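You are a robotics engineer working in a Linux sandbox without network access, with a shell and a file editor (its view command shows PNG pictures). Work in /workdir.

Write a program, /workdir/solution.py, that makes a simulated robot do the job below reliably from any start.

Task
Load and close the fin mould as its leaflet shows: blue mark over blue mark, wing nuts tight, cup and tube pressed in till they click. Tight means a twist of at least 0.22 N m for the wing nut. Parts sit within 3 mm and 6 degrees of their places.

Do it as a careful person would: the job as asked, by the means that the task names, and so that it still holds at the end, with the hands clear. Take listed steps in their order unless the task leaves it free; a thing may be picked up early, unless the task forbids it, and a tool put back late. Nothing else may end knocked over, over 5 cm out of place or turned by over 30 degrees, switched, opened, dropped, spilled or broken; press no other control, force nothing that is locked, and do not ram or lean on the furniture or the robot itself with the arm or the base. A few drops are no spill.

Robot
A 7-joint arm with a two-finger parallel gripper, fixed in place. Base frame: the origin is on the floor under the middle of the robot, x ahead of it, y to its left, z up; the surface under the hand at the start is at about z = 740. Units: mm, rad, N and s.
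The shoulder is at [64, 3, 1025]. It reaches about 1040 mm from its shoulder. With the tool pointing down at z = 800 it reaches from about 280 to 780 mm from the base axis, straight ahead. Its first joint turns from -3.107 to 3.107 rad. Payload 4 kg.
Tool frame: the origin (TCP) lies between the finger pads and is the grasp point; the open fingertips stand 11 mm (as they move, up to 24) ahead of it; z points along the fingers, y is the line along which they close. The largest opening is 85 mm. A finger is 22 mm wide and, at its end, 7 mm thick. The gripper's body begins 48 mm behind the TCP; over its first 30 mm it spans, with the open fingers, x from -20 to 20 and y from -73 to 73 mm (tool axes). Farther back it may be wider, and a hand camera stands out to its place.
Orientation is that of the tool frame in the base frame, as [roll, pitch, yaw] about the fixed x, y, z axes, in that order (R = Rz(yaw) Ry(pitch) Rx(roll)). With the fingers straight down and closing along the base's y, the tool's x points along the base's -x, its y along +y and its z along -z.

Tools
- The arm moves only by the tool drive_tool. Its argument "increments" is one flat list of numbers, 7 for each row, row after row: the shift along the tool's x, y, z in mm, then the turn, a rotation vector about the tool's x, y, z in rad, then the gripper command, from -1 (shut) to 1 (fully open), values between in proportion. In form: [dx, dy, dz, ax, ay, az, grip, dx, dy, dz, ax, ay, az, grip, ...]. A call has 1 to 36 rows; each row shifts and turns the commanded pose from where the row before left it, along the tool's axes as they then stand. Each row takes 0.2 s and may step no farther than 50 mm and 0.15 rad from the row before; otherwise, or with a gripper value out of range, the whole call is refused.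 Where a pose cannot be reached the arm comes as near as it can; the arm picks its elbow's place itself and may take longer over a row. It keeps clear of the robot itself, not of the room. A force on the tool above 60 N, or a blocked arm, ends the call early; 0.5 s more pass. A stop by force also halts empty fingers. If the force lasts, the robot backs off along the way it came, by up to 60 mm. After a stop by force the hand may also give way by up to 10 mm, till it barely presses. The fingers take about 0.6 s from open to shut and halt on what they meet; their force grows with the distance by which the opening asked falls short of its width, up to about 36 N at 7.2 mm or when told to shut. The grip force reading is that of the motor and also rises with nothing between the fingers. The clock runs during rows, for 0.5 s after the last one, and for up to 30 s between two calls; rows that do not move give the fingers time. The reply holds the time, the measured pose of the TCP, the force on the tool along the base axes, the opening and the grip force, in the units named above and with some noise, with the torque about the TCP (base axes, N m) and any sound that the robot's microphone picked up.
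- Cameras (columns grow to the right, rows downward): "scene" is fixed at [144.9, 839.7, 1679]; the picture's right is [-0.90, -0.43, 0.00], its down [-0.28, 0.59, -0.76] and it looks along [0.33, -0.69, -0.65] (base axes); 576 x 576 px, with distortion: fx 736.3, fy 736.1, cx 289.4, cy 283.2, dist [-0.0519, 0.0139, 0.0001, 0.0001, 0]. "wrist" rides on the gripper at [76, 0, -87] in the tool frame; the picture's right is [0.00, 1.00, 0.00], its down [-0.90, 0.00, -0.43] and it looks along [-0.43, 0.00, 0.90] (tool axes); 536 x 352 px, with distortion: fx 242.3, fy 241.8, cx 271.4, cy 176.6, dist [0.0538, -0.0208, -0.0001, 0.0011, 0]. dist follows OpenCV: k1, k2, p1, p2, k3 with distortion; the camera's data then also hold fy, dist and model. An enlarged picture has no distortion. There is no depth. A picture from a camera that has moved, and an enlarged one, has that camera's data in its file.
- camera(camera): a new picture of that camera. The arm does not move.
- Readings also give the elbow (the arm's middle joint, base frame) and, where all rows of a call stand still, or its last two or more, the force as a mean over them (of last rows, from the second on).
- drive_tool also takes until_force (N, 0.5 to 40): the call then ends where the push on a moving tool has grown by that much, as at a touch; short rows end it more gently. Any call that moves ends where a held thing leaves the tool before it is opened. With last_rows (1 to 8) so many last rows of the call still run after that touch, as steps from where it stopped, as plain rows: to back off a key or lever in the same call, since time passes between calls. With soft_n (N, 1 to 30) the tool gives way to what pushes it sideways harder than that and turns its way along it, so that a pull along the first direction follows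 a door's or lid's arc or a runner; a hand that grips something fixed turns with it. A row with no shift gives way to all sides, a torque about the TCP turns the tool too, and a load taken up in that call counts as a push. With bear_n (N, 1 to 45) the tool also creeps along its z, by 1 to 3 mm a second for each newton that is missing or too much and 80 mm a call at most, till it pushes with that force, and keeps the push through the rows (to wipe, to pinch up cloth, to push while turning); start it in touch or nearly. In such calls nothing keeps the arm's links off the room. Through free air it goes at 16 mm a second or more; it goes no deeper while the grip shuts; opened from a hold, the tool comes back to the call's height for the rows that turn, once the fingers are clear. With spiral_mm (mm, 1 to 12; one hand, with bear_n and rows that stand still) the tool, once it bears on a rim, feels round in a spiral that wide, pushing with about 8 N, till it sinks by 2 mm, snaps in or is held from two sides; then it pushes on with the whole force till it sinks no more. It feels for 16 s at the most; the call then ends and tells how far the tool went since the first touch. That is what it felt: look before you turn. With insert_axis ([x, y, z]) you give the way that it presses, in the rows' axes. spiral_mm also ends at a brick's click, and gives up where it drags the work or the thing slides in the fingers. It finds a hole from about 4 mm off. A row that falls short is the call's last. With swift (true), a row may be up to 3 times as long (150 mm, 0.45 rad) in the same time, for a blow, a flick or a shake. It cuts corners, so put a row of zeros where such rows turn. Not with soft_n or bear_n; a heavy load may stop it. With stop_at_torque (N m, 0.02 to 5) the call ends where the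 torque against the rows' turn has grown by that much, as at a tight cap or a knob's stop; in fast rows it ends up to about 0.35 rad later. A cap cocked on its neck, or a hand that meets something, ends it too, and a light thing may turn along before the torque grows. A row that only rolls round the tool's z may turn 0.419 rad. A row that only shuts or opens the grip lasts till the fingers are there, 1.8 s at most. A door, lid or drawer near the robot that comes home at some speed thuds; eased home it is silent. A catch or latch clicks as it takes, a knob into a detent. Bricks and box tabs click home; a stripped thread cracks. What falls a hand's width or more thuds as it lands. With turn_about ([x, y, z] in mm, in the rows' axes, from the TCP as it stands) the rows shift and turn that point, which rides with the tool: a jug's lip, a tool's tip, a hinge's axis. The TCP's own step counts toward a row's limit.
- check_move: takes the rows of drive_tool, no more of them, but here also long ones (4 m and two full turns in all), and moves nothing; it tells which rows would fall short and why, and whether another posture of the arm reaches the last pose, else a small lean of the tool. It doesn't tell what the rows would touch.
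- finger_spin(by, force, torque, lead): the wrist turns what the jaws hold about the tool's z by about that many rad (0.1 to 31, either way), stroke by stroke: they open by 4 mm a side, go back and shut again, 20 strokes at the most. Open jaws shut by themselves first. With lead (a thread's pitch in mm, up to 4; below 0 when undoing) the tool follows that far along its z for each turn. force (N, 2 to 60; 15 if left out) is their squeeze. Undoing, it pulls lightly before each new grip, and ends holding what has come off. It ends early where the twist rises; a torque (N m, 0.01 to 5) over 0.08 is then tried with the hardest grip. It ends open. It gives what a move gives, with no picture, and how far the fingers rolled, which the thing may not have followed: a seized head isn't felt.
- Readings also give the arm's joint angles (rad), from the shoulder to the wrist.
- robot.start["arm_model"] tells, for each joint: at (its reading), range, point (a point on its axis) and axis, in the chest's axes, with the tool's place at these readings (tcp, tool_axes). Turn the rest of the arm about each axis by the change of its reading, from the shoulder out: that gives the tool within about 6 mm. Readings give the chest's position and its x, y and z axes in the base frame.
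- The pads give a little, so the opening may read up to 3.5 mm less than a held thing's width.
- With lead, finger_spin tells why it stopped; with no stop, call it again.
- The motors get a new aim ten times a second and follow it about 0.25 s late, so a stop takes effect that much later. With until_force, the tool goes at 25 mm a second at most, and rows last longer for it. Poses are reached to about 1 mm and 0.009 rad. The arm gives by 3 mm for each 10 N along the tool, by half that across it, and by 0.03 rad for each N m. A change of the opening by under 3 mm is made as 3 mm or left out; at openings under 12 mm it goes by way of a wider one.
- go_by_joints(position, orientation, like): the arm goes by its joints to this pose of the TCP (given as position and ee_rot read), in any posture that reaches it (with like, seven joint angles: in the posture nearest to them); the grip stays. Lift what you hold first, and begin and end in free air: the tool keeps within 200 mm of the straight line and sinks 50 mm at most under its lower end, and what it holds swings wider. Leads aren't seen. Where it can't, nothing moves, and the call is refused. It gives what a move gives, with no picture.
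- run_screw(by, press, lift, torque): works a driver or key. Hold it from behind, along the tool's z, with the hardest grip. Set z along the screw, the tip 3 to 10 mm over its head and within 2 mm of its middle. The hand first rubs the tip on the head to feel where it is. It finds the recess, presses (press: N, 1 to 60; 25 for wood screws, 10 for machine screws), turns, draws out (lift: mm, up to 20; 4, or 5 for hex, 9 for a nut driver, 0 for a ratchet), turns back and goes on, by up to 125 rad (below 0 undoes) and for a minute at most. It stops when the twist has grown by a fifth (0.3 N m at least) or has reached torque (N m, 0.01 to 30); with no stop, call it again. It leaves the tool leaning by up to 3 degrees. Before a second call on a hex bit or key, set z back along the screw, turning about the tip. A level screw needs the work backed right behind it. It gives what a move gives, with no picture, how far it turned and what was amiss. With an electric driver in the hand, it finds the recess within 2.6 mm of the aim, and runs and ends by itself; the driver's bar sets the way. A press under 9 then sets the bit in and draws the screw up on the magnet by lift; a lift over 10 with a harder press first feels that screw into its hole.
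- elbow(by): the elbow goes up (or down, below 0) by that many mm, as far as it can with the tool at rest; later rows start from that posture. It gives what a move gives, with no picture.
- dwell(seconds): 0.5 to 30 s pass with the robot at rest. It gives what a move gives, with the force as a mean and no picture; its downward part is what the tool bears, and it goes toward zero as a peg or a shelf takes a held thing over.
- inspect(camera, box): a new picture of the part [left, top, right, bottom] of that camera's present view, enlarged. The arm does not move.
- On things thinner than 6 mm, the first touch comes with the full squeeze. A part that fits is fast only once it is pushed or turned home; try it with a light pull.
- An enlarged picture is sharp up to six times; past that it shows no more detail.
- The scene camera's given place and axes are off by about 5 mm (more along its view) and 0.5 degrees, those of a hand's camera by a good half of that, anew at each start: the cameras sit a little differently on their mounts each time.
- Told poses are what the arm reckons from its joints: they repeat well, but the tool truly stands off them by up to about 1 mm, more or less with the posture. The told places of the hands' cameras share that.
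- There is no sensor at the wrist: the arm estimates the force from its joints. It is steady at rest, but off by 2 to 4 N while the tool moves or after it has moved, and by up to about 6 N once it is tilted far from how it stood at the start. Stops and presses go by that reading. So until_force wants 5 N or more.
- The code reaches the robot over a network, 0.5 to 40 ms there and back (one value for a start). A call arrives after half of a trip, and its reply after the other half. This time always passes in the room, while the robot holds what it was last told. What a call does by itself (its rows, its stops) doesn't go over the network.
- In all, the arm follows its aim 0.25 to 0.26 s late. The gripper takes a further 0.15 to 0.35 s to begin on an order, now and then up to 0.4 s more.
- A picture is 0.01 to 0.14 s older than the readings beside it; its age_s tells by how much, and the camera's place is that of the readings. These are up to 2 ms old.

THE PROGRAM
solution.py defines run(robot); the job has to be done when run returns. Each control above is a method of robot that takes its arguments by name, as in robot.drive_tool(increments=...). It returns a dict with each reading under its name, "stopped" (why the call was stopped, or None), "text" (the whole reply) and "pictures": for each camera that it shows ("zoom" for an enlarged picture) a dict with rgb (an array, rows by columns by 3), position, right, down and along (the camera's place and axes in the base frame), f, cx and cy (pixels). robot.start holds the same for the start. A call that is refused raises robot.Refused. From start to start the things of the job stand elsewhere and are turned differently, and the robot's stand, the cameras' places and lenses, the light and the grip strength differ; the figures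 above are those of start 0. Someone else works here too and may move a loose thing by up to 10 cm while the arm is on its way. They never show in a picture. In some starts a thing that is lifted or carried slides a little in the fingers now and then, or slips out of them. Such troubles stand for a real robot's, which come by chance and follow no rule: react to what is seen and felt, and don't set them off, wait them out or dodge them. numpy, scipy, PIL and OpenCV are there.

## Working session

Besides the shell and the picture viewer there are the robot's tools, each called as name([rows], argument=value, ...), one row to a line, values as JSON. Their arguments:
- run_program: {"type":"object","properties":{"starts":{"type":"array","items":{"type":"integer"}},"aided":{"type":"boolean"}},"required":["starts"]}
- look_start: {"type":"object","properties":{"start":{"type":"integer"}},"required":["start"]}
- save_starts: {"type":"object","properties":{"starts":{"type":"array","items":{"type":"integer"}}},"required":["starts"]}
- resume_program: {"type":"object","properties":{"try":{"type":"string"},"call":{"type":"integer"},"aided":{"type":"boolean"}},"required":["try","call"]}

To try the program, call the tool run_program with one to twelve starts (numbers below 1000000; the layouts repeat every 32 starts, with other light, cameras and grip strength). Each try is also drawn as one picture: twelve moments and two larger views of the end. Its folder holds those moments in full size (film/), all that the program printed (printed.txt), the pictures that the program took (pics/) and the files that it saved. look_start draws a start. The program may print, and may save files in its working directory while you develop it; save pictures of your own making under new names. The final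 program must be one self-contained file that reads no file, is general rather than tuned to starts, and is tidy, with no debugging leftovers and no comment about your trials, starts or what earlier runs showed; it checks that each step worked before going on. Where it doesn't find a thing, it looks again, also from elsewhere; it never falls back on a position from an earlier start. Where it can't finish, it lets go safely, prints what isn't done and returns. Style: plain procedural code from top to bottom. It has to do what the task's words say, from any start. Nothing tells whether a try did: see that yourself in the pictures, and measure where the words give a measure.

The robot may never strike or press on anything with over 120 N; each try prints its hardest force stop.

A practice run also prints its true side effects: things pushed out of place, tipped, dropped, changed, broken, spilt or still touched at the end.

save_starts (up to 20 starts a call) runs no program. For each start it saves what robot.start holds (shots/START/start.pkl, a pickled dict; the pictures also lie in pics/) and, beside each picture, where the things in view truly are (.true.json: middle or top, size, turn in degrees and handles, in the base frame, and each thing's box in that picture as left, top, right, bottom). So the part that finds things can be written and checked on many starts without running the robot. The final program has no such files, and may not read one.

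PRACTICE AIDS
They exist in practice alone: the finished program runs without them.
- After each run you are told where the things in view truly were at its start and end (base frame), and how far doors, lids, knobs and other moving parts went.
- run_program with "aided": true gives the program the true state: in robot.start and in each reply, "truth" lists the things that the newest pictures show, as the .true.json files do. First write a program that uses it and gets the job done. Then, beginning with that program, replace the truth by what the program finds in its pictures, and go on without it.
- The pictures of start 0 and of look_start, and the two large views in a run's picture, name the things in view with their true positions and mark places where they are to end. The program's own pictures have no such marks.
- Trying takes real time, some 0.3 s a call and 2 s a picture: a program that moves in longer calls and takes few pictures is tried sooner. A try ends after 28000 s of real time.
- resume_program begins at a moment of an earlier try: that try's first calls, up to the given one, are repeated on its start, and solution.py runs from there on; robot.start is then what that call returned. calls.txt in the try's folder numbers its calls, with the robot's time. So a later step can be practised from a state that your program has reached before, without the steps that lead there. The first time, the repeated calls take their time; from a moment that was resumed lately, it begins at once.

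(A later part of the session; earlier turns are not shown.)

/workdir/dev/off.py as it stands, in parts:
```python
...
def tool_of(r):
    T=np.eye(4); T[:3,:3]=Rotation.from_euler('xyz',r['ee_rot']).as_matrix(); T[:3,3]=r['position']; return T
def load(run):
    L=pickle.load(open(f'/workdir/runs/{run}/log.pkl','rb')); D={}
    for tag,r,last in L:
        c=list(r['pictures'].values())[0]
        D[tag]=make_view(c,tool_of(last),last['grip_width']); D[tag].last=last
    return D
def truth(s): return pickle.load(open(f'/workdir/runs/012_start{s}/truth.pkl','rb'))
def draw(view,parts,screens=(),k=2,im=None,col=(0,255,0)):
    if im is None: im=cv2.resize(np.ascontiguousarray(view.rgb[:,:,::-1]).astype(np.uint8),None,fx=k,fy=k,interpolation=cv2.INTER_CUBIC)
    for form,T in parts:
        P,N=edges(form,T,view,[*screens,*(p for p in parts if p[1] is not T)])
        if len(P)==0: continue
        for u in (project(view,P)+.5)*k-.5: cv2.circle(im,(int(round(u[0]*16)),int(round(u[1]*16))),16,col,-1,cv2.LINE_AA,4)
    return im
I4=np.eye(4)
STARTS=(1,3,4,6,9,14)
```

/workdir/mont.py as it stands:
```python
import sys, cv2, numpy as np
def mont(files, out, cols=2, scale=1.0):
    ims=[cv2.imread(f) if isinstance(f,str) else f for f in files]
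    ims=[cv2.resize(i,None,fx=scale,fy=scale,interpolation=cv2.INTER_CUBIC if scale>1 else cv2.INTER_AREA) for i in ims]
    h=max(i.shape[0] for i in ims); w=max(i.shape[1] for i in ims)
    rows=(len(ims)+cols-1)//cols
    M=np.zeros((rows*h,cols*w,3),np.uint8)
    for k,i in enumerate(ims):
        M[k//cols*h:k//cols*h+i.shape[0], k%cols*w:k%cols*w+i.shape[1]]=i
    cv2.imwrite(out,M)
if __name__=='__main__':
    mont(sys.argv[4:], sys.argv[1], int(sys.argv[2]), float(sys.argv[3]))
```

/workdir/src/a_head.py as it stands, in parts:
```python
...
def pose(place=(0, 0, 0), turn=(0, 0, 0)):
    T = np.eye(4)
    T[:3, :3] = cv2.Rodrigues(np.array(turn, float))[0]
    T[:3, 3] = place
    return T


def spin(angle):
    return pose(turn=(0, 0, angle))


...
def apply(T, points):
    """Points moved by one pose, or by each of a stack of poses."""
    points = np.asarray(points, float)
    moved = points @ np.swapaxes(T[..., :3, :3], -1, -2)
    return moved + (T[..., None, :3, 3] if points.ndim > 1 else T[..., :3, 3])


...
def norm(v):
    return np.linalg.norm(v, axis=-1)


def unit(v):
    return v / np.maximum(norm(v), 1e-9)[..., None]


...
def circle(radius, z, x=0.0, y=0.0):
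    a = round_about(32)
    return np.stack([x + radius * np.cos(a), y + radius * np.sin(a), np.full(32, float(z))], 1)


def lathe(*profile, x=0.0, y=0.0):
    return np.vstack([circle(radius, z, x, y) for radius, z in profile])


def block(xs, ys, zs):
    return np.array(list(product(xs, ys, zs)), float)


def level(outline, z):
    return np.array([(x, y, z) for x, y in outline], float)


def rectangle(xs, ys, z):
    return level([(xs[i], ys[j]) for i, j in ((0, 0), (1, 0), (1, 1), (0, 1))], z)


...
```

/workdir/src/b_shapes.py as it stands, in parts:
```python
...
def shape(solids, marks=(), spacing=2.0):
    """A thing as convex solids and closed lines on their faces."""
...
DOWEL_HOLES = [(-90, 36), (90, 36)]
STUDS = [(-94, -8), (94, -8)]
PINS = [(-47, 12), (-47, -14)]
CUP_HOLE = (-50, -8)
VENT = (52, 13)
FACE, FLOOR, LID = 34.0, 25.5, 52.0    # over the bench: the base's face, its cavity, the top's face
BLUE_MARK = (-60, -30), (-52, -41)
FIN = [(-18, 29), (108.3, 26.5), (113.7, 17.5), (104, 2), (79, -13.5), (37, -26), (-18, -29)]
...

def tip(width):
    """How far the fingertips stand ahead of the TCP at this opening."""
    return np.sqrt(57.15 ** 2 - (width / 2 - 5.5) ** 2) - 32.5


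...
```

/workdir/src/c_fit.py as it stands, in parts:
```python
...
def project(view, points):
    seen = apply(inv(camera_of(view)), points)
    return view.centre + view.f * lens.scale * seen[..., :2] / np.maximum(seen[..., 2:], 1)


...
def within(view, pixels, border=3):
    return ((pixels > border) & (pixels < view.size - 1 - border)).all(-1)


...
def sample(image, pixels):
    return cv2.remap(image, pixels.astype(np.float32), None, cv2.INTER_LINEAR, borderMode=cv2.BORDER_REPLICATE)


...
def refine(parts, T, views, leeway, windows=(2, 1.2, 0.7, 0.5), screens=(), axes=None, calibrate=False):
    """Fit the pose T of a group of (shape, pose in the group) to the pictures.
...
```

```bash
cd /workdir && python3 - <<'E'
import re
s=open('src/b_shapes.py').read()
a=s.index("FIN = ["); b=s.index("def tip(width)")
s=s[:a]+'''FIN = [(-18, 28.9), (108.5, 26.5), (114, 17.8), (104.2, 2.2), (78.8, -13.8), (37.5, -26), (-18, -29)]
WING = [(7, 2.5), (15.6, 7), (21.1, 14.8), (19.6, 21.2), (14.8, 21.5), (7, 11)]

SHAPES = {
    'base': shape(
        [block((-122, 122), (-73, 73), (0, 12)), block((-109.8, 109.8), (-54.8, 54.8), (12, FACE))]
        + [lathe((4, FACE), (4, 59), (3.03, 60), x=x, y=y) for x, y in STUDS]
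        + [lathe((3, FACE), (3, 36), (1.56, 39.4), x=x, y=y) for x, y in PINS],
        [rectangle(*BLUE_MARK, FACE)] + [circle(5.2, FACE - 0.8, x, y) for x, y in DOWEL_HOLES]
        + [circle(3.03, 60, x, y) for x, y in STUDS] + [circle(1.56, 39.4, x, y) for x, y in PINS], spacing=5),
    'top': shape(
        [block((-109.8, 109.8), (-54.8, 54.8), (0, 18)), block((-23.5, 29.2), (-9, 9), (18, 48))],
        [rectangle(*BLUE_MARK, 18), circle(5.1, 17.6, *CUP_HOLE), circle(4.1, 17.6, *VENT)]
        + [circle(5.15, 16.9, x, y) for x, y in DOWEL_HOLES + STUDS], spacing=5),
    'core': shape(
        [np.vstack([level(FIN, 0), level(FIN, 17)])],
        [circle(7.5, z, 0, y) for y in (-13, 13) for z in (0.9, 16.1)], spacing=4),
    'dowel': shape(
        [lathe((3.55, 0), (5, 4), (5, 32), (3.55, 36))], [circle(3.55, 0), circle(3.55, 36)], spacing=2.5),
    'bush': shape(
        [lathe((6.95, 0.4), (6.95, 16.6))], [circle(r, z) for r in (4.15, 6.5) for z in (0, 17)]),
    'nut': shape(
        [lathe((11.5, 0), (11.5, 2.6)), lathe((7.5, 2.6), (7.5, 10.8))]
        + [np.array([(side * x, y, z) for x, z in WING for y in (-1.5, 1.5)]) for side in (-1, 1)],
        [circle(4.8, 11), circle(7.1, 11), circle(4.8, 0)]),
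    'cup': shape(
        [lathe((15.2, 8), (16, 8.8), (16, 39.7), (15.7, 40)), lathe((4.4, 0), (4.85, 0.5), (4.85, 8))],
        [circle(13.7, 40), circle(3, 0)]),
    'tube': shape(
        [lathe((6.5, 8), (6.5, 49.5), (6, 50)), lathe((3.4, 0), (3.85, 0.5), (3.85, 8))],
        [circle(3.95, 50)], spacing=2.5),
    'block': shape(
        [block((-98, 98), (-24, 24), (0, 18))], [circle(5, 17.5, x) for x in (-72, -18, 18, 72)], spacing=5),
}


'''+s[b:]
open('src/b_shapes.py','w').write(s)
E
cd dev && python3 t2.py > /dev/null && cat > t5.py <<'E'
from off import *
cal=pickle.load(open('cal.pkl','rb'))
import collections
S=collections.defaultdict(list)
def chroma(v):
    g=np.log(cv2.GaussianBlur(v.rgb,(0,0),.8)+8)
    return np.dstack([g.mean(2),g[...,0]-g[...,1],g[...,1]-g[...,2]])
ims=[]
for s in STARTS:
    D=load(f'012_start{s}'); Tr=truth(s); lens.mount,lens.scale,M=cal[s]
    for t,v in D.items():
        if not t.startswith('sv'): continue
        C=chroma(v)
        def add(name,P,T=I4):
            P=apply(T,np.array(P,float).reshape(-1,3)); u=project(v,P); ok=within(v,u,5)
            if ok.any(): S[name].append(np.r_[s,np.median(sample(C,u[ok][None])[0],0)])
        add('mark',[-45,-46.5,34],M); add('orange',[[40,-45,34],[0,45,34]],M); add('board',[0,66,12],M)
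        add('wood',[520,230,740]); add('mat',[700,-490,740])
        for o in Tr:
            n=o['name'].split()[-1]; T=pose([*o['centre'][:2],740])@spin(np.radians(o['yaw']))
            if n=='dowel': add(n,[0,0,36],T); add('dowelbg',circle(14,36),T)
            if n=='bush': add(n,circle(5.3,17),T)
            if n=='nut': add(n,circle(6,11),T)
            if n=='tube': add(n,circle(5,60),T)
            if n=='cup': add(n,[0,0,28],T)
            if n=='core': add(n,[0,5,17],T)
            if n=='top': add('top',[[70,-35,18],[-60,35,18]],T); add('mark',[-45,-46.5,18],T)
            if n=='leaflet': add(n,[-200,-90,10],T);add(n,[200,-90,10],T)
            if n=='block':
                add(n,[45,0,18],T)
                if t=='sv5_1' : ims.append(draw(v,[(SHAPES['block'],refine([(SHAPES['block'],I4)],T,[v],(3,3,0,0,0,.05),windows=(4,2,1)))],k=1.2))
for n,a in S.items():
    a=np.array(a); print(f'{n:8s}',len(a),*[np.percentile(a[:,k],[0,10,50,90,100]).round(2) for k in (1,2,3)])
mont(ims,'/workdir/v/m1.png',3)
E
python3 t5.py
```

```text
top      18 [4.75 4.85 4.99 5.06 5.09] [0.23 0.24 0.28 0.32 0.35] [0.33 0.36 0.41 0.47 0.51]
mark     21 [4.46 4.48 4.67 4.8  4.83] [-0.58 -0.55 -0.47 -0.41 -0.38] [-0.58 -0.56 -0.51 -0.47 -0.44]
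leaflet  19 [5.01 5.05 5.21 5.35 5.49] [-0.03 -0.02  0.    0.05  0.06] [0.   0.01 0.04 0.09 0.09]
wood     13 [4.51 4.78 4.94 5.07 5.1 ] [0.06 0.07 0.1  0.22 0.26] [0.1  0.13 0.23 0.34 0.38]
orange   17 [4.67 4.73 4.91 4.98 5.19] [0.3  0.34 0.4  0.45 0.47] [0.3  0.4  0.61 0.73 0.77]
dowel    23 [4.91 5.21 5.44 5.55 5.57] [-0.04 -0.04 -0.02  0.    0.03] [-0.06 -0.03 -0.01  0.01  0.04]
dowelbg  28 [4.58 4.77 4.84 5.05 5.12] [0.04 0.09 0.11 0.15 0.17] [0.16 0.18 0.25 0.28 0.3 ]
bush     24 [4.33 4.56 5.09 5.22 5.33] [0.01 0.02 0.09 0.24 0.29] [0.42 0.5  0.68 0.93 0.99]
board    12 [4.42 4.62 4.8  4.87 4.9 ] [0.14 0.14 0.17 0.22 0.31] [0.27 0.31 0.34 0.38 0.39]
nut      25 [4.94 5.07 5.33 5.44 5.51] [-0.04 -0.03 -0.02  0.02  0.03] [-0.03 -0.02 -0.01  0.02  0.03]
core     12 [5.01 5.03 5.2  5.3  5.36] [-0.18 -0.18 -0.16 -0.12 -0.11] [0.22 0.23 0.26 0.3  0.3 ]
tube     10 [5.17 5.2  5.28 5.43 5.44] [-0.03 -0.03 -0.01  0.04  0.04] [-0.01  0.02  0.03  0.07  0.08]
block    11 [4.79 4.86 4.94 5.13 5.14] [0.12 0.13 0.14 0.2  0.2 ] [0.28 0.3  0.33 0.39 0.4 ]
cup      10 [4.28 4.34 4.49 4.68 4.71] [0.81 0.83 1.07 1.27 1.28] [-0.02  0.03  0.08  0.13  0.13]
mat      6 [4.43 4.43 4.57 4.61 4.65] [-0.29 -0.27 -0.23 -0.19 -0.19] [-0.22 -0.2  -0.18 -0.15 -0.13]
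```

View /workdir/v/m1.png

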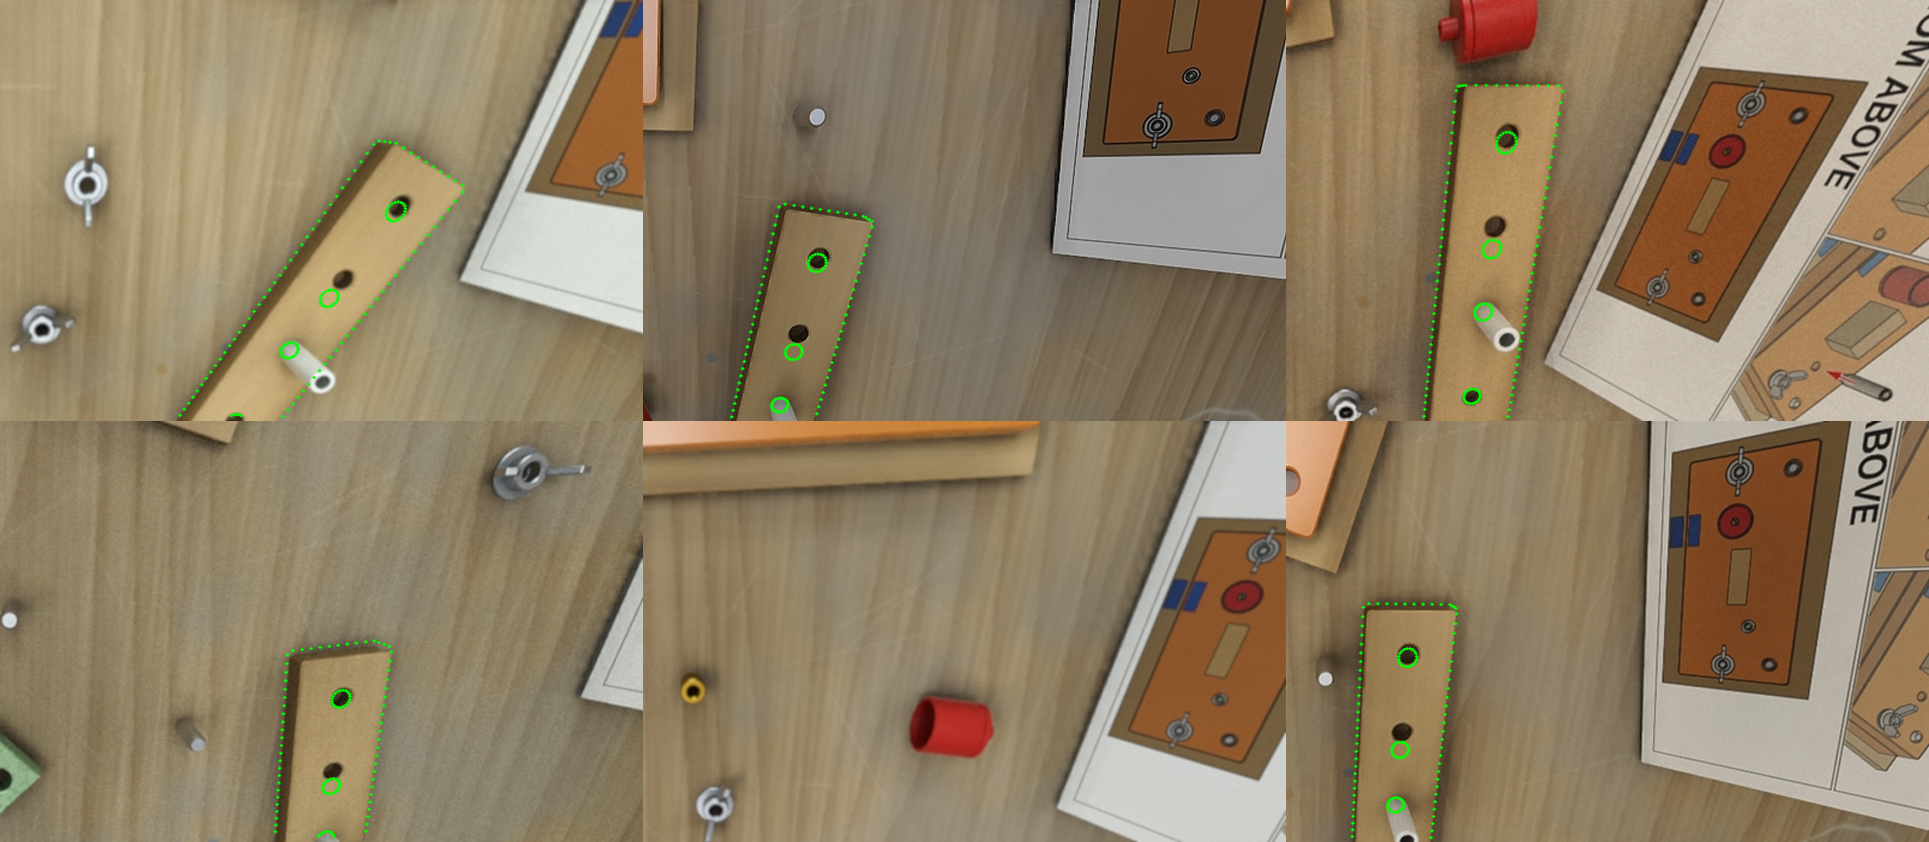

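```bash
cd /workdir/dev && cat > t6.py <<'E'
from off import *
import json
for s in (0,1,5,7):
    st=pickle.load(open(f'/workdir/shots/{s}/start.pkl','rb'))
    print(s,st['chest position'],st['position'],st['joint angles'])
    if s==0: print(st['arm_model'], st.keys())
    m=st['arm_model']; J=m['joints'] if 'joints' in m else m
    print([j['point'] for j in J][:2])
far={}
for s in range(20):
    seen={}
    for f in glob.glob(f'/workdir/shots/{s}/pics/*.true.json'):
        d=json.load(open(f)); d=d['things'] if isinstance(d,dict) and 'things' in d else d
        for o in d:
            if 'centre' in o: seen[(o['name'],tuple(o['centre']))]=o
    for (n,c),o in seen.items(): far.setdefault(n,[]).append(int(np.hypot(c[0]-60,c[1])))
for n,r in far.items():
    if len(r)>8: print(n,sorted(r)[:2],sorted(r)[-6:])
E
python3 t6.py
```

```text
0 [-0.2, -0.1, 1024.9] [459.5, -17.5, 1031.3] [2.208, -0.901, 1.314, 1.658, 0.874, 1.717, 2.272]
{'at': [2.20784, -0.90146, 1.31441, 1.65806, 0.87458, 1.71758, 2.27259], 'range': [[-3.05433, 3.05433], [-2.19911, 2.19911], [-3.05433, 3.05433], [0.03491, 2.53073], [-3.05433, 3.05433], [-2.04204, 2.04204], [-3.05433, 3.05433]], 'point': [[60.0, 0.0, -128.4], [64.3, 3.2, 0.0], [167.6, -125.6, 130.5], [262.1, -256.1, 265.9], [392.1, -96.8, 300.8], [459.8, -16.8, 316.0], [459.6, -17.1, 148.6]], 'axis': [[0.0, 0.0, 1.0], [-0.8038, -0.5949, 0.0], [-0.4665, 0.6304, -0.6205], [-0.5609, 0.3316, 0.7586], [-0.6407, -0.7542, -0.144], [-0.762, 0.6475, -0.0012], [0.0006, 0.0026, 1.0]], 'slides': [False, False, False, False, False, False, False], 'tcp': [459.5, -17.5, 6.5], 'tool_axes': [[-1.0, 0.0026, 0.0006], [0.0026, 1.0, -0.0026], [-0.0006, -0.0026, -1.0]]} dict_keys(['stopped', 'text', 'clock', 'position', 'ee_rot', 'contact_force', 'ft_torque',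 'grip_width', 'gripper_force', 'joint angles', 'elbow', 'chest position', 'chest axes', 'pictures', 'arm_model'])Traceback (most recent call last):
  File "/workdir/dev/t6.py", line 8, in <module>
    print([j['point'] for j in J][:2])
           ~^^^^^^^^^
TypeError: string indices must be integers, not 'str'
```

```bash
cd /workdir/dev && cat > t6.py <<'E'
from off import *
import json
print({(tuple(pickle.load(open(f'/workdir/shots/{s}/start.pkl','rb'))['chest position']),tuple(pickle.load(open(f'/workdir/shots/{s}/start.pkl','rb'))['arm_model']['point'][0])) for s in range(20)})
far={}
for s in range(20):
    seen={}
    for f in glob.glob(f'/workdir/shots/{s}/pics/*.true.json'):
        d=json.load(open(f)); d=d['things'] if isinstance(d,dict) and 'things' in d else d
        for o in d:
            if 'centre' in o: seen[(o['name'],tuple(o['centre']))]=o
    for (n,c),o in seen.items(): far.setdefault(n,[]).append(int(np.hypot(c[0]-60,c[1])))
for n,r in far.items():
    if len(r)>8: print(n,sorted(r)[:2],sorted(r)[-6:])
SH=np.array([60,0,1025.]); U,F_,W=420.8,314.3,309.5
def posture(T):
    z=T[...,:3,2]; arm_=T[...,:3,3]-W*z-SH; d=norm(arm_); e=unit(arm_); side=unit(np.cross(UP,e)); over=np.cross(e,side)
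    a=np.arccos(np.clip((F_**2+d**2-U**2)/(2*F_*d),-1,1))
    fore=np.cos(a)[...,None]*e-np.sin(a)[...,None]*over
    hinge=unit(np.cross(fore,z))
    return d,np.arccos((fore*z).sum(-1)),np.arctan2((hinge*T[...,:3,0]).sum(-1),-(hinge*T[...,:3,1]).sum(-1))
for run in ('012_start6','011_start0'):
  L=pickle.load(open(f'/workdir/runs/{run}/log.pkl','rb')); seen=None
  for tag,r,last in L:
    if last['joint angles']!=seen: print(tag,np.round(last['joint angles'],2),np.round(posture(tool_of(last)),2))
    seen=last['joint angles']
E
python3 t6.py
```

```text
{((-0.0, 0.1, 1024.7), (60.0, 0.0, -128.4)), ((-0.2, -0.1, 1024.9), (60.0, 0.0, -128.4)), ((0.0, -0.0, 1025.0), (60.0, 0.0, -128.4)), ((-0.1, 0.0, 1024.8), (60.0, 0.0, -128.4)), ((0.1, -0.1, 1024.8), (60.0, 0.0, -128.4)), ((-0.1, 0.1, 1024.9), (60.0, 0.0, -128.4)), ((0.1, -0.1, 1024.6), (60.0, 0.0, -128.4)), ((0.1, 0.2, 1024.6), (60.0, 0.0, -128.4)), ((0.1, -0.0, 1024.8), (60.0, 0.0, -128.4)), ((-0.0, -0.1, 1024.7), (60.0, 0.0, -128.4)), ((0.1, 0.2, 1024.7), (60.0, 0.0, -128.4)), ((0.1, 0.1, 1024.9), (60.0, 0.0, -128.4)), ((0.1, -0.0, 1024.7), (60.0, 0.0, -128.4)), ((-0.2, -0.0, 1024.7), (60.0, 0.0, -128.4)), ((0.1, 0.1, 1024.7), (60.0, 0.0, -128.4)), ((-0.2, 0.1, 1024.7), (60.0, 0.0, -128.4)), ((0.1, 0.1, 1024.8), (60.0, 0.0, -128.4)), ((-0.1, -0.1, 1024.8), (60.0, 0.0, -128.4))}
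fin mould [395, 399] [573, 590, 593, 602, 611, 620]
steel dowel [320, 350] [643, 669, 687, 725, 752, 779]
brass bush [315, 353] [676, 679, 684, 687, 694, 747]
green fin core [281, 318] [500, 505, 506, 518, 524, 539]
mould top [419, 461] [642, 665, 668, 687, 689, 709]
wing nut [293, 392] [680, 697, 708, 740, 777, 823]
red pouring cup [315, 399] [675, 679, 704, 734, 749, 775]
white vent tube [548, 579] [677, 691, 695, 696, 710, 715]
drilled block [547, 573] [617, 642, 644, 668, 684, 687]
sv0_0 [ 0.76  0.93 -0.1   0.56  0.08  1.65  0.76] [706.08   1.64   0.79]
sv1_0 [ 0.56  0.75 -0.12  0.93  0.08  1.46  0.92] [658.56   1.46   0.96]
sv2_0 [ 0.38  0.6  -0.1   1.21  0.06  1.33  1.1 ] [607.34   1.33   1.14]
sv3_0 [ 0.17  0.51 -0.1   1.37  0.05  1.26  1.31] [573.08   1.27   1.35]
sv4_0 [-0.06  0.48 -0.09  1.42  0.04  1.25  1.54] [561.52   1.25   1.58]
sv5_0 [-0.26  0.51 -0.03  1.37  0.01  1.26  1.8 ] [572.8    1.27   1.81]
sv6_0 [-0.45  0.6  -0.02  1.21  0.01  1.34  2.01] [608.08   1.34   2.01]
sv7_0 [-0.62  0.76 -0.02  0.92  0.    1.47  2.19] [660.58   1.47   2.19]
sv8_0 [-0.79  0.93 -0.01  0.56  0.01  1.65  2.36] [706.64   1.65   2.36]
mould0 [ 0.    0.61 -0.3   1.52  0.2   1.03  2.23] [535.27   1.02   2.4 ]
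mould1 [ 0.26  0.59  0.11  1.53 -0.08  1.03  0.87] [535.93   1.02   0.81]
mould2 [ 0.52  0.62  0.53  1.55 -0.35  1.06 -0.51] [534.53   1.01  -0.8 ]
mould3 [ 0.73  0.73  0.94  1.55 -0.63  1.18 -1.88] [535.42   1.02  -2.4 ]
dowel1_0 [ 0.17  0.9   0.77  1.28 -0.63  1.2  -1.22] [596.62   1.07  -1.64]
dowel1_1 [ 0.02  0.89  0.76  1.29 -0.62  1.19 -1.08] [594.25   1.07  -1.5 ]
dowel2_0 [ 0.38  0.69  0.8   1.75 -0.59  0.96 -1.13] [484.66   0.83  -1.66]
dowel2_1 [ 0.2   0.68  0.78  1.74 -0.58  0.96 -0.96] [486.     0.84  -1.47]
bush3_0 [-0.1   0.82  0.87  1.54 -0.68  1.11 -1.1 ] [539.02   0.94  -1.64]
bush3_1 [-0.26  0.82  0.86  1.54 -0.67  1.11 -0.96] [539.32   0.94  -1.48]
bush4_0 [-0.18  0.85  0.87  1.48 -0.68  1.14 -1.12] [552.74   0.97  -1.65]
bush4_1 [-0.34  0.84  0.86  1.48 -0.67  1.13 -0.98] [552.28   0.97  -1.49]
core5_0 [ 0.19  0.63  0.9   1.75 -0.57  1.04 -1.13] [484.8    0.9   -1.66]
core5_1 [-0.    0.63  0.88  1.74 -0.56  1.04 -0.96] [485.84   0.91  -1.47]
top6_0 [ 1.02  0.74  0.6   1.4  -0.44  1.14 -1.31] [571.32   1.07  -1.64]
top6_1 [ 0.87  0.74  0.59  1.39 -0.43  1.14 -1.18] [572.1    1.08  -1.5 ]
nut7_0 [ 0.22  1.1   0.69  0.77 -0.62  1.43 -1.38] [685.67   1.35  -1.63]
nut7_1 [ 0.1   1.09  0.68  0.78 -0.6   1.42 -1.26] [684.35   1.34  -1.51]
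nut8_0 [-0.19  1.02  0.77  1.01 -0.66  1.34 -1.29] [649.39   1.22  -1.64]
nut8_1 [-0.32  1.01  0.76  1.02 -0.65  1.32 -1.16] [646.76   1.2   -1.51]
cup9_0 [-0.2   1.1   0.72  0.76 -0.64  1.44 -1.38] [686.27   1.35  -1.64]
cup9_1 [-0.31  1.11  0.74  0.76 -0.66  1.44 -1.25] [685.97   1.35  -1.51]
tube10_0 [-0.06  1.1   0.71  0.76 -0.63  1.43 -1.38] [685.84   1.34  -1.64]
tube10_1 [-0.18  1.1   0.73  0.76 -0.65  1.43 -1.26] [685.56   1.34  -1.52]
stube [-0.42  1.23  0.11  0.4  -0.1   1.52  1.07] [721.42   1.52   1.04]
tube_held [-0.4   0.98  0.13  0.81 -0.12  1.37  1.1 ] [677.99   1.36   1.05]
tube_over [ 0.1   0.75  0.03  1.38 -0.02  1.02  0.97] [571.02   1.02   0.95]
stube3 [ 0.09  0.7   0.02  1.34 -0.01  1.1   0.97] [580.62   1.1    0.95]
cup [-0.52  0.8  -0.37  1.26  0.28  1.14  2.64] [595.86   1.11   2.84]
cup_held [-0.27  1.13  0.23  0.4  -0.17  1.88  0.15] [721.09   1.88   0.1 ]
cup_over [-0.62  1.13 -0.04  1.7  -1.07  1.43  2.86] [490.25   1.46   2.88]
scup2 [-0.63  1.03 -0.06  1.73 -1.06  1.47  2.8 ] [483.85   1.51   2.82]
```

```bash
cd /workdir && grep -l "bear_n" dev/e*.py; cat dev/e5.py; cut -c1-210 runs/008_start0/printed.txt | head -60; tail -n 22 runs/011_start0/printed.txt | cut -c1-250
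```

```text
dev/e4.py
def run(robot):
    init(robot)
    show('start',robot.start)
    S.grip=G(60)
    r=drive([[0,0,0,0,0,0,G(60)]]); show('zero',r)
    z=826.0
    for i in range(16):
        r=drive([[0,0,0,0,0,-np.pi/8,G(56)]]*8); show('back',r)
        if abs(r['position'][2]-z)>0.7: r=drive([[0,0,r['position'][2]-z,0,0,0,G(56)]]); show('lift',r)
        r=drive([[0,0,0,0,0,0,-1]]); show('shut',r)
        r=drive([[0,0,0.5/12,0,0,np.pi/12,-1]]*12,stop_at_torque=0.4); show('turn',r); print(r['joint angles'][6],r['ee_rot'])
        z-=0.5
        if r['stopped']: break
        r=drive([[0,0,0,0,0,0,G(56)]])
    for i in range(6):
        r=drive([[0,0,0,0,0,0.03,-1]]+[[0,0,0,0,0,0,-1]]*2); show('creep',r); print(r['ee_rot'])
        if abs(r['ft_torque'][2])>0.7: break
    jaws(G(60)); zoom('nut_on',np.array(S.last['position'])+[0,0,-20],35)
    dump()
start [648.7, 20.4, 826.0] [-1.3, 0.0, 0.4] [0.27, -0.06, -0.04] w 60.0 0.1 None 59.7 ['mean force: [-1.18, 0.13, 0.53]']
zero [648.8, 20.4, 826.0] [-1.3, 0.1, 0.4] [0.26, -0.05, -0.05] w 60.0 0.0 None 60.5 ['mean force: [-1.2, 0.12, 0.43]']
back [648.7, 19.4, 822.3] [-0.8, 1.5, -1.9] [-0.25, -0.1, -0.16] w 56.0 0.1 None 63.7 []
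lift [648.5, 19.8, 826.8] [-1.7, -0.9, -0.4] [0.22, -0.17, -0.12] w 56.0 0.1 None 64.4 []
shut [648.4, 19.9, 825.9] [-1.6, -1.2, -0.8] [0.31, -0.17, -0.16] w 15.1 36.1 None 65.9 ['mean force: [-1.59, -1.34, -0.75]']
turn [648.1, 20.1, 825.8] [-2.6, -0.1, -0.4] [0.33, -0.15, -0.14] w 15.1 35.9 None 71.2 []
-2.122 [3.142, 0.0, -2.564]
back [648.5, 19.5, 826.3] [0.7, 0.9, 1.0] [-0.01, 0.08, 0.05] w 56.0 0.1 None 76.1 []
lift [648.6, 19.8, 825.2] [1.3, 0.6, 0.5] [0.04, 0.17, 0.02] w 56.0 0.0 None 76.8 []
shut [648.4, 20.0, 825.1] [0.6, 1.8, 0.8] [-0.08, 0.11, 0.0] w 15.1 36.0 None 78.2 ['mean force: [0.89, 1.13, 0.67]']
turn [648.2, 20.2, 825.1] [-0.5, -1.1, 0.9] [0.23, 0.0, -0.21] w 15.1 36.1 None 81.2 []
-2.128 [3.14, 0.004, -2.564]
back [648.7, 19.7, 826.2] [0.6, -1.8, 0.4] [0.34, 0.17, -0.04] w 56.0 0.1 None 85.5 []
lift [648.6, 19.6, 824.6] [0.8, -1.2, 1.4] [0.18, 0.18, -0.01] w 56.0 0.1 None 86.3 []
shut [648.4, 19.8, 824.5] [0.2, -0.7, 1.2] [0.18, 0.14, 0.04] w 15.1 35.6 None 87.8 ['mean force: [0.54, -1.0, 1.38]']
turn [648.4, 20.0, 824.4] [-0.1, -0.3, -1.5] [0.12, 0.05, -0.04] w 15.1 35.6 None 90.9 []
-2.161 [3.139, 0.0, -2.564]
back [647.9, 20.6, 823.8] [0.1, 1.4, 0.1] [-0.02, -0.02, 0.14] w 55.7 0.1 None 96.5 []
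lift [647.9, 20.5, 824.2] [0.0, 1.2, 0.2] [0.01, -0.03, 0.14] w 55.7 0.1 None 97.2 []
shut [648.3, 20.1, 824.3] [0.3, -1.0, -0.3] [0.21, -0.13, 0.03] w 15.1 35.5 None 98.5 ['mean force: [-0.07, 0.38, -0.27]']
turn [648.2, 20.3, 824.3] [-2.3, 0.6, -0.6] [-0.14, -0.15, -0.03] w 15.1 35.5 None 101.6 []
-2.107 [3.14, 0.004, -2.56]
back [648.2, 19.7, 824.9] [-0.5, 0.6, -0.1] [0.05, 0.14, -0.09] w 56.0 0.1 None 107.3 []
lift [648.2, 19.5, 824.0] [0.3, 0.8, -1.1] [0.0, 0.35, -0.03] w 56.0 0.0 None 108.0 []
shut [647.9, 19.9, 823.9] [-0.3, 1.6, -0.5] [-0.04, 0.21, -0.04] w 15.1 35.7 None 109.5 ['mean force: [-0.16, 1.27, -0.86]']
turn [648.6, 20.6, 824.1] [-1.0, 2.1, 0.6] [-0.03, -0.28, -0.04] w 15.1 35.3 None 113.5 []
-2.11 [3.138, 0.003, -2.566]
back [648.6, 19.1, 824.8] [-0.9, 0.0, -0.1] [-0.18, 0.09, 0.02] w 56.0 0.1 None 118.2 []
lift [648.4, 19.4, 823.1] [0.1, 0.2, 0.1] [-0.15, 0.25, -0.03] w 56.0 0.1 None 118.9 []
shut [648.1, 19.7, 823.0] [-1.1, -0.1, -0.8] [-0.05, 0.06, 0.01] w 15.1 34.9 None 120.2 ['mean force: [-0.7, 0.04, -0.33]']
turn [648.7, 20.3, 822.8] [1.4, 1.3, -0.2] [0.04, -0.02, -0.03] w 15.1 35.9 None 123.3 []
-2.166 [3.14, 0.003, -2.564]
back [648.1, 19.6, 822.7] [0.9, -0.4, -0.3] [0.1, 0.15, 0.11] w 56.3 0.1 None 128.1 []
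shut [648.0, 19.8, 822.5] [2.0, 0.5, 0.0] [0.02, 0.34, 0.08] w 15.1 35.9 None 129.7 ['mean force: [2.04, 0.22, 0.17]']
turn [648.7, 20.6, 822.3] [1.4, 2.1, 1.0] [0.04, 0.07, 0.02] w 15.1 36.1 None 132.8 []
-2.189 [-3.14, -0.002, -2.565]
back [648.7, 19.5, 823.6] [1.7, -0.5, -0.9] [0.03, 0.41, 0.07] w 56.0 0.1 None 137.6 []
lift [648.5, 20.0, 821.5] [0.3, -0.5, -0.2] [-0.01, 0.13, 0.01] w 56.0 0.1 None 138.4 []
shut [648.4, 20.0, 821.4] [0.5, -0.5, -0.6] [-0.06, 0.14, 0.0] w 15.1 35.3 None 139.7 ['mean force: [0.35, -0.47, -0.47]']
turn [648.4, 20.3, 821.4] [1.0, 0.2, 0.1] [0.1, 0.05, -0.15] w 15.1 35.7 None 142.8 []
-2.129 [3.138, 0.0, -2.559]
back [648.8, 19.9, 822.0] [-1.0, 0.1, -1.4] [0.11, 0.08, -0.3] w 56.3 0.1 None 147.4 []
shut [648.6, 20.2, 821.3] [-2.4, 0.5, -0.9] [0.03, -0.09, -0.18] w 15.1 35.7 None 148.7 ['mean force: [-1.94, 0.13, -1.05]']
turn [648.1, 20.1, 821.3] [0.9, 1.0, 0.2] [-0.14, 0.22, -0.11] w 15.1 35.9 None 152.7 []
-2.108 [3.136, 0.005, -2.562]
back [648.2, 19.7, 822.2] [-1.3, 1.4, -0.1] [-0.12, -0.03, -0.19] w 56.0 0.0 None 157.5 []
lift [648.6, 19.8, 820.7] [-0.2, -1.4, -0.1] [0.21, 0.03, -0.1] w 56.0 0.1 None 158.2 []
shut [648.5, 20.0, 820.6] [-0.5, -1.2, -0.7] [0.25, 0.06, -0.15] w 15.1 35.8 None 159.5 ['mean force: [-0.26, -1.25, -0.4]']
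turn [648.3, 20.2, 820.6] [-1.1, -0.3, -0.4] [0.18, 0.25, 0.13] w 15.1 36.5 None 162.6 []
-2.119 [3.14, -0.002, -2.564]
back [648.3, 19.9, 821.5] [-0.1, -0.2, -1.2] [0.11, -0.07, -0.08] w 55.7 0.0 None 166.9 []
shut [648.2, 19.7, 820.6] [0.4, 2.0, -0.3] [-0.2, -0.06, -0.14] w 15.1 35.2 None 168.7 ['mean force: [0.25, 2.0, -0.41]']
turn [648.5, 19.4, 820.7] [-2.7, -0.5, 2.1] [-0.13, -0.19, -0.22] w 15.9 35.9 stopped in row 9: the torque grew by the amount asked; the commanded pose is now the measured one 171.8 ['stopped in row 9: the torq
-1.302 [3.14, -0.002, -1.426]
creep [648.4, 19.5, 820.7] [-2.1, 0.3, 1.2] [-0.16, -0.37, 0.03] w 15.7 35.5 None 173.0 ['mean force: [-2.04, -0.05, 1.12]']
[3.14, -0.002, -1.444]
creep [648.5, 19.7, 820.7] [-0.9, 1.0, -1.2] [-0.15, -0.07, 0.14] w 15.7 36.3 None 174.1 ['mean force: [-0.97, 0.96, -1.05]']
[3.14, -0.002, -1.469]
creep [648.5, 19.8, 820.7] [-0.3, 1.9, 0.5] [-0.23, 0.25, 0.24] w 15.9 35.9 None 175.2 ['mean force: [-0.53, 1.8, 0.16]']
[3.138, -0.002, -1.498]
[-0.63, 0.867, -0.056, 1.756, -1.051, 1.51, 2.655]
move [504.3  29.2 843.8] err [-0.7  0.7 -0.2] [2. 0. 2.] None [0.7, 1.2, 1.9] [-0.62  1.09 -0.05  1.72 -1.06  1.43  2.82] 31.6 84.1
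move [504.3  29.2 823.8] err [-0.7  0.9  8.3] [ 11. -20.   3.] None [-2.8, 0.8, 17.8] [-0.63  1.13 -0.06  1.71 -1.06  1.42  2.86] 31.6 85.2
  settle [ 0.7 -0.9 -8.3] [-11.  20.  -3.]
  settle [ 0.7 -0.7 -8. ] [-18.  26.  -6.]
  settled [ 0.7 -0.8 -8.1]
by [  0.   0. -12.] {'until_force': 6} [505.2, 29.7, 831.7] [0.2, 1.2, 4.4] [-0.44, 0.12, 0.01] w 31.6 35.3 stopped in row 5: the force on the tool changed by as much as was asked; the commanded pose now lies on the row's line, as far along as the to
by [ 0.   0.  -1.5] {} [504.6, 29.2, 829.8] [1.0, 1.8, 4.1] [-0.42, 0.19, 0.21] w 31.6 36.1 None 89.1 []
by [ 0.   0.  -1.5] {} [504.2, 29.0, 828.2] [0.4, 0.2, 5.7] [-0.46, 0.17, 0.1] w 31.6 35.7 None 89.8 []
by [ 0.   0.  -1.5] {} [504.6, 28.6, 826.2] [-1.5, -0.5, 5.0] [-0.39, 0.24, -0.08] w 31.6 35.8 None 90.5 []
by [ 0.   0.  -1.5] {} [504.0, 28.6, 825.6] [-0.7, -0.3, 5.3] [-0.44, 0.16, -0.17] w 31.6 35.5 None 91.3 []
by [ 0.   0.  -1.5] {} [503.9, 28.7, 824.0] [-1.8, -0.2, 4.6] [-0.18, 0.06, -0.24] w 31.6 35.9 None 92.0 []
by [ 0.   0.  -1.5] {} [503.9, 28.3, 822.5] [-2.3, -0.5, 5.4] [-0.23, 0.03, -0.36] w 31.6 35.7 None 92.7 []
by [ 0.   0.  -1.5] {} [504.1, 27.8, 821.5] [-2.0, 0.2, 5.5] [-0.19, -0.09, -0.27] w 31.6 35.9 None 93.5 []
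by [ 0.   0.  -1.5] {} [504.4, 27.6, 820.5] [-2.1, -0.5, 6.7] [-0.36, -0.06, -0.32] w 31.6 35.8 None 94.2 []
by [ 0.   0.  -1.5] {} [504.4, 27.6, 820.5] [-2.7, -0.6, 9.9] [-0.34, -0.01, -0.3] w 31.6 35.8 None 94.9 []
by [ 0.   0.  -1.5] {} [504.4, 27.6, 820.5] [-3.3, -0.9, 14.1] [-0.32, 0.05, -0.26] w 31.6 35.6 None 95.7 []
by [ 0.   0.  -1.5] {} [504.4, 27.6, 820.5] [-3.7, -1.0, 16.0] [-0.29, 0.05, -0.25] w 31.6 35.7 None 96.4 []
by [ 0.   0.  -1.5] {} [504.4, 27.5, 820.4] [-4.3, -1.4, 20.2] [-0.29, 0.07, -0.24] w 31.6 35.6 None 97.1 []
by [0 0 5] {} [504.4, 27.7, 820.5] [-3.1, -0.7, 10.4] [-0.31, -0.09, -0.31] w 31.6 35.9 None 97.8 []
jaws [502.6, 29.2, 820.0] [-4.2, 3.8, 1.1] [-0.3, 0.0, -0.22] w 50.5 0.0 None 99.4 ['mean force: [-2.86, 3.57, 1.95]']
by [ 0  0 60] {} [504.9, 29.3, 878.1] [0.0, 3.0, 3.3] [-0.4, 0.22, -0.11] w 50.5 0.0 None 100.3 []
```

```bash
cd /workdir && tail -n 22 dev/e4.py; grep -n "nut\|bear\|until" runs/007_start0/printed.txt | cut -c1-330 | head -30; grep -n "heard" -r runs/*/printed.txt | cut -c1-400 | head
```

```text
    move(t(0,0,900),down(h),1)
    z=pick('top',t(0,0,0),h,764,20,45)
    zoom('top_held2',t(50,0,848),70)
    T=m(0,0,0); h=hm
    move([T[0],T[1],z+90],down(h),step=20); move([T[0],T[1],z+66],down(h),step=10); settle([T[0],T[1],z+66],down(h))
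    zoom('top_over',m(80,0,820),70)
    by([0,0,-36.0],3,until_force=12)
    jaws(G(45)); by([0,0,60],20); jaws(1); zoom('top_in',m(0,0,790),100)
    # nut
    P=np.array([626.5,-281.6]); h=np.radians(11)
    move([P[0],P[1],860],down(h),1); P=circle('nut',[*P,750],4.4,30)
    z=pick('nut',P,h,744,15,40)
    T=m(94,-9,0); h=hm+2.6
    move([T[0],T[1],z+90],down(h),step=20); move([T[0],T[1],z+66],down(h),step=10); settle([T[0],T[1],z+66],down(h))
    zoom('nut_over',m(94,-9,810),35)
    by([0,0,-12.0],2,until_force=6)
    szoom('s0',m(94,-9,800),40)
    for i in range(5):
        r=drive([[0,0,0.05,0,0,0.25,-1]]*4,bear_n=5,stop_at_torque=0.4); show('turn',r); print(r['joint angles'][6])
    szoom('s1',m(94,-9,800),40)
    jaws(G(60)); zoom('nut_on',m(94,-9,800),35)
    dump()
runs/011_start0/printed.txt:24:by [ 0.   0.  -1.5] {} [611.6, 48.0, 841.8] [-4.9, -0.8, 18.9] [0.4, 0.31, 0.03] w 12.8 36.0 None 54.4 ['heard: snap']
```

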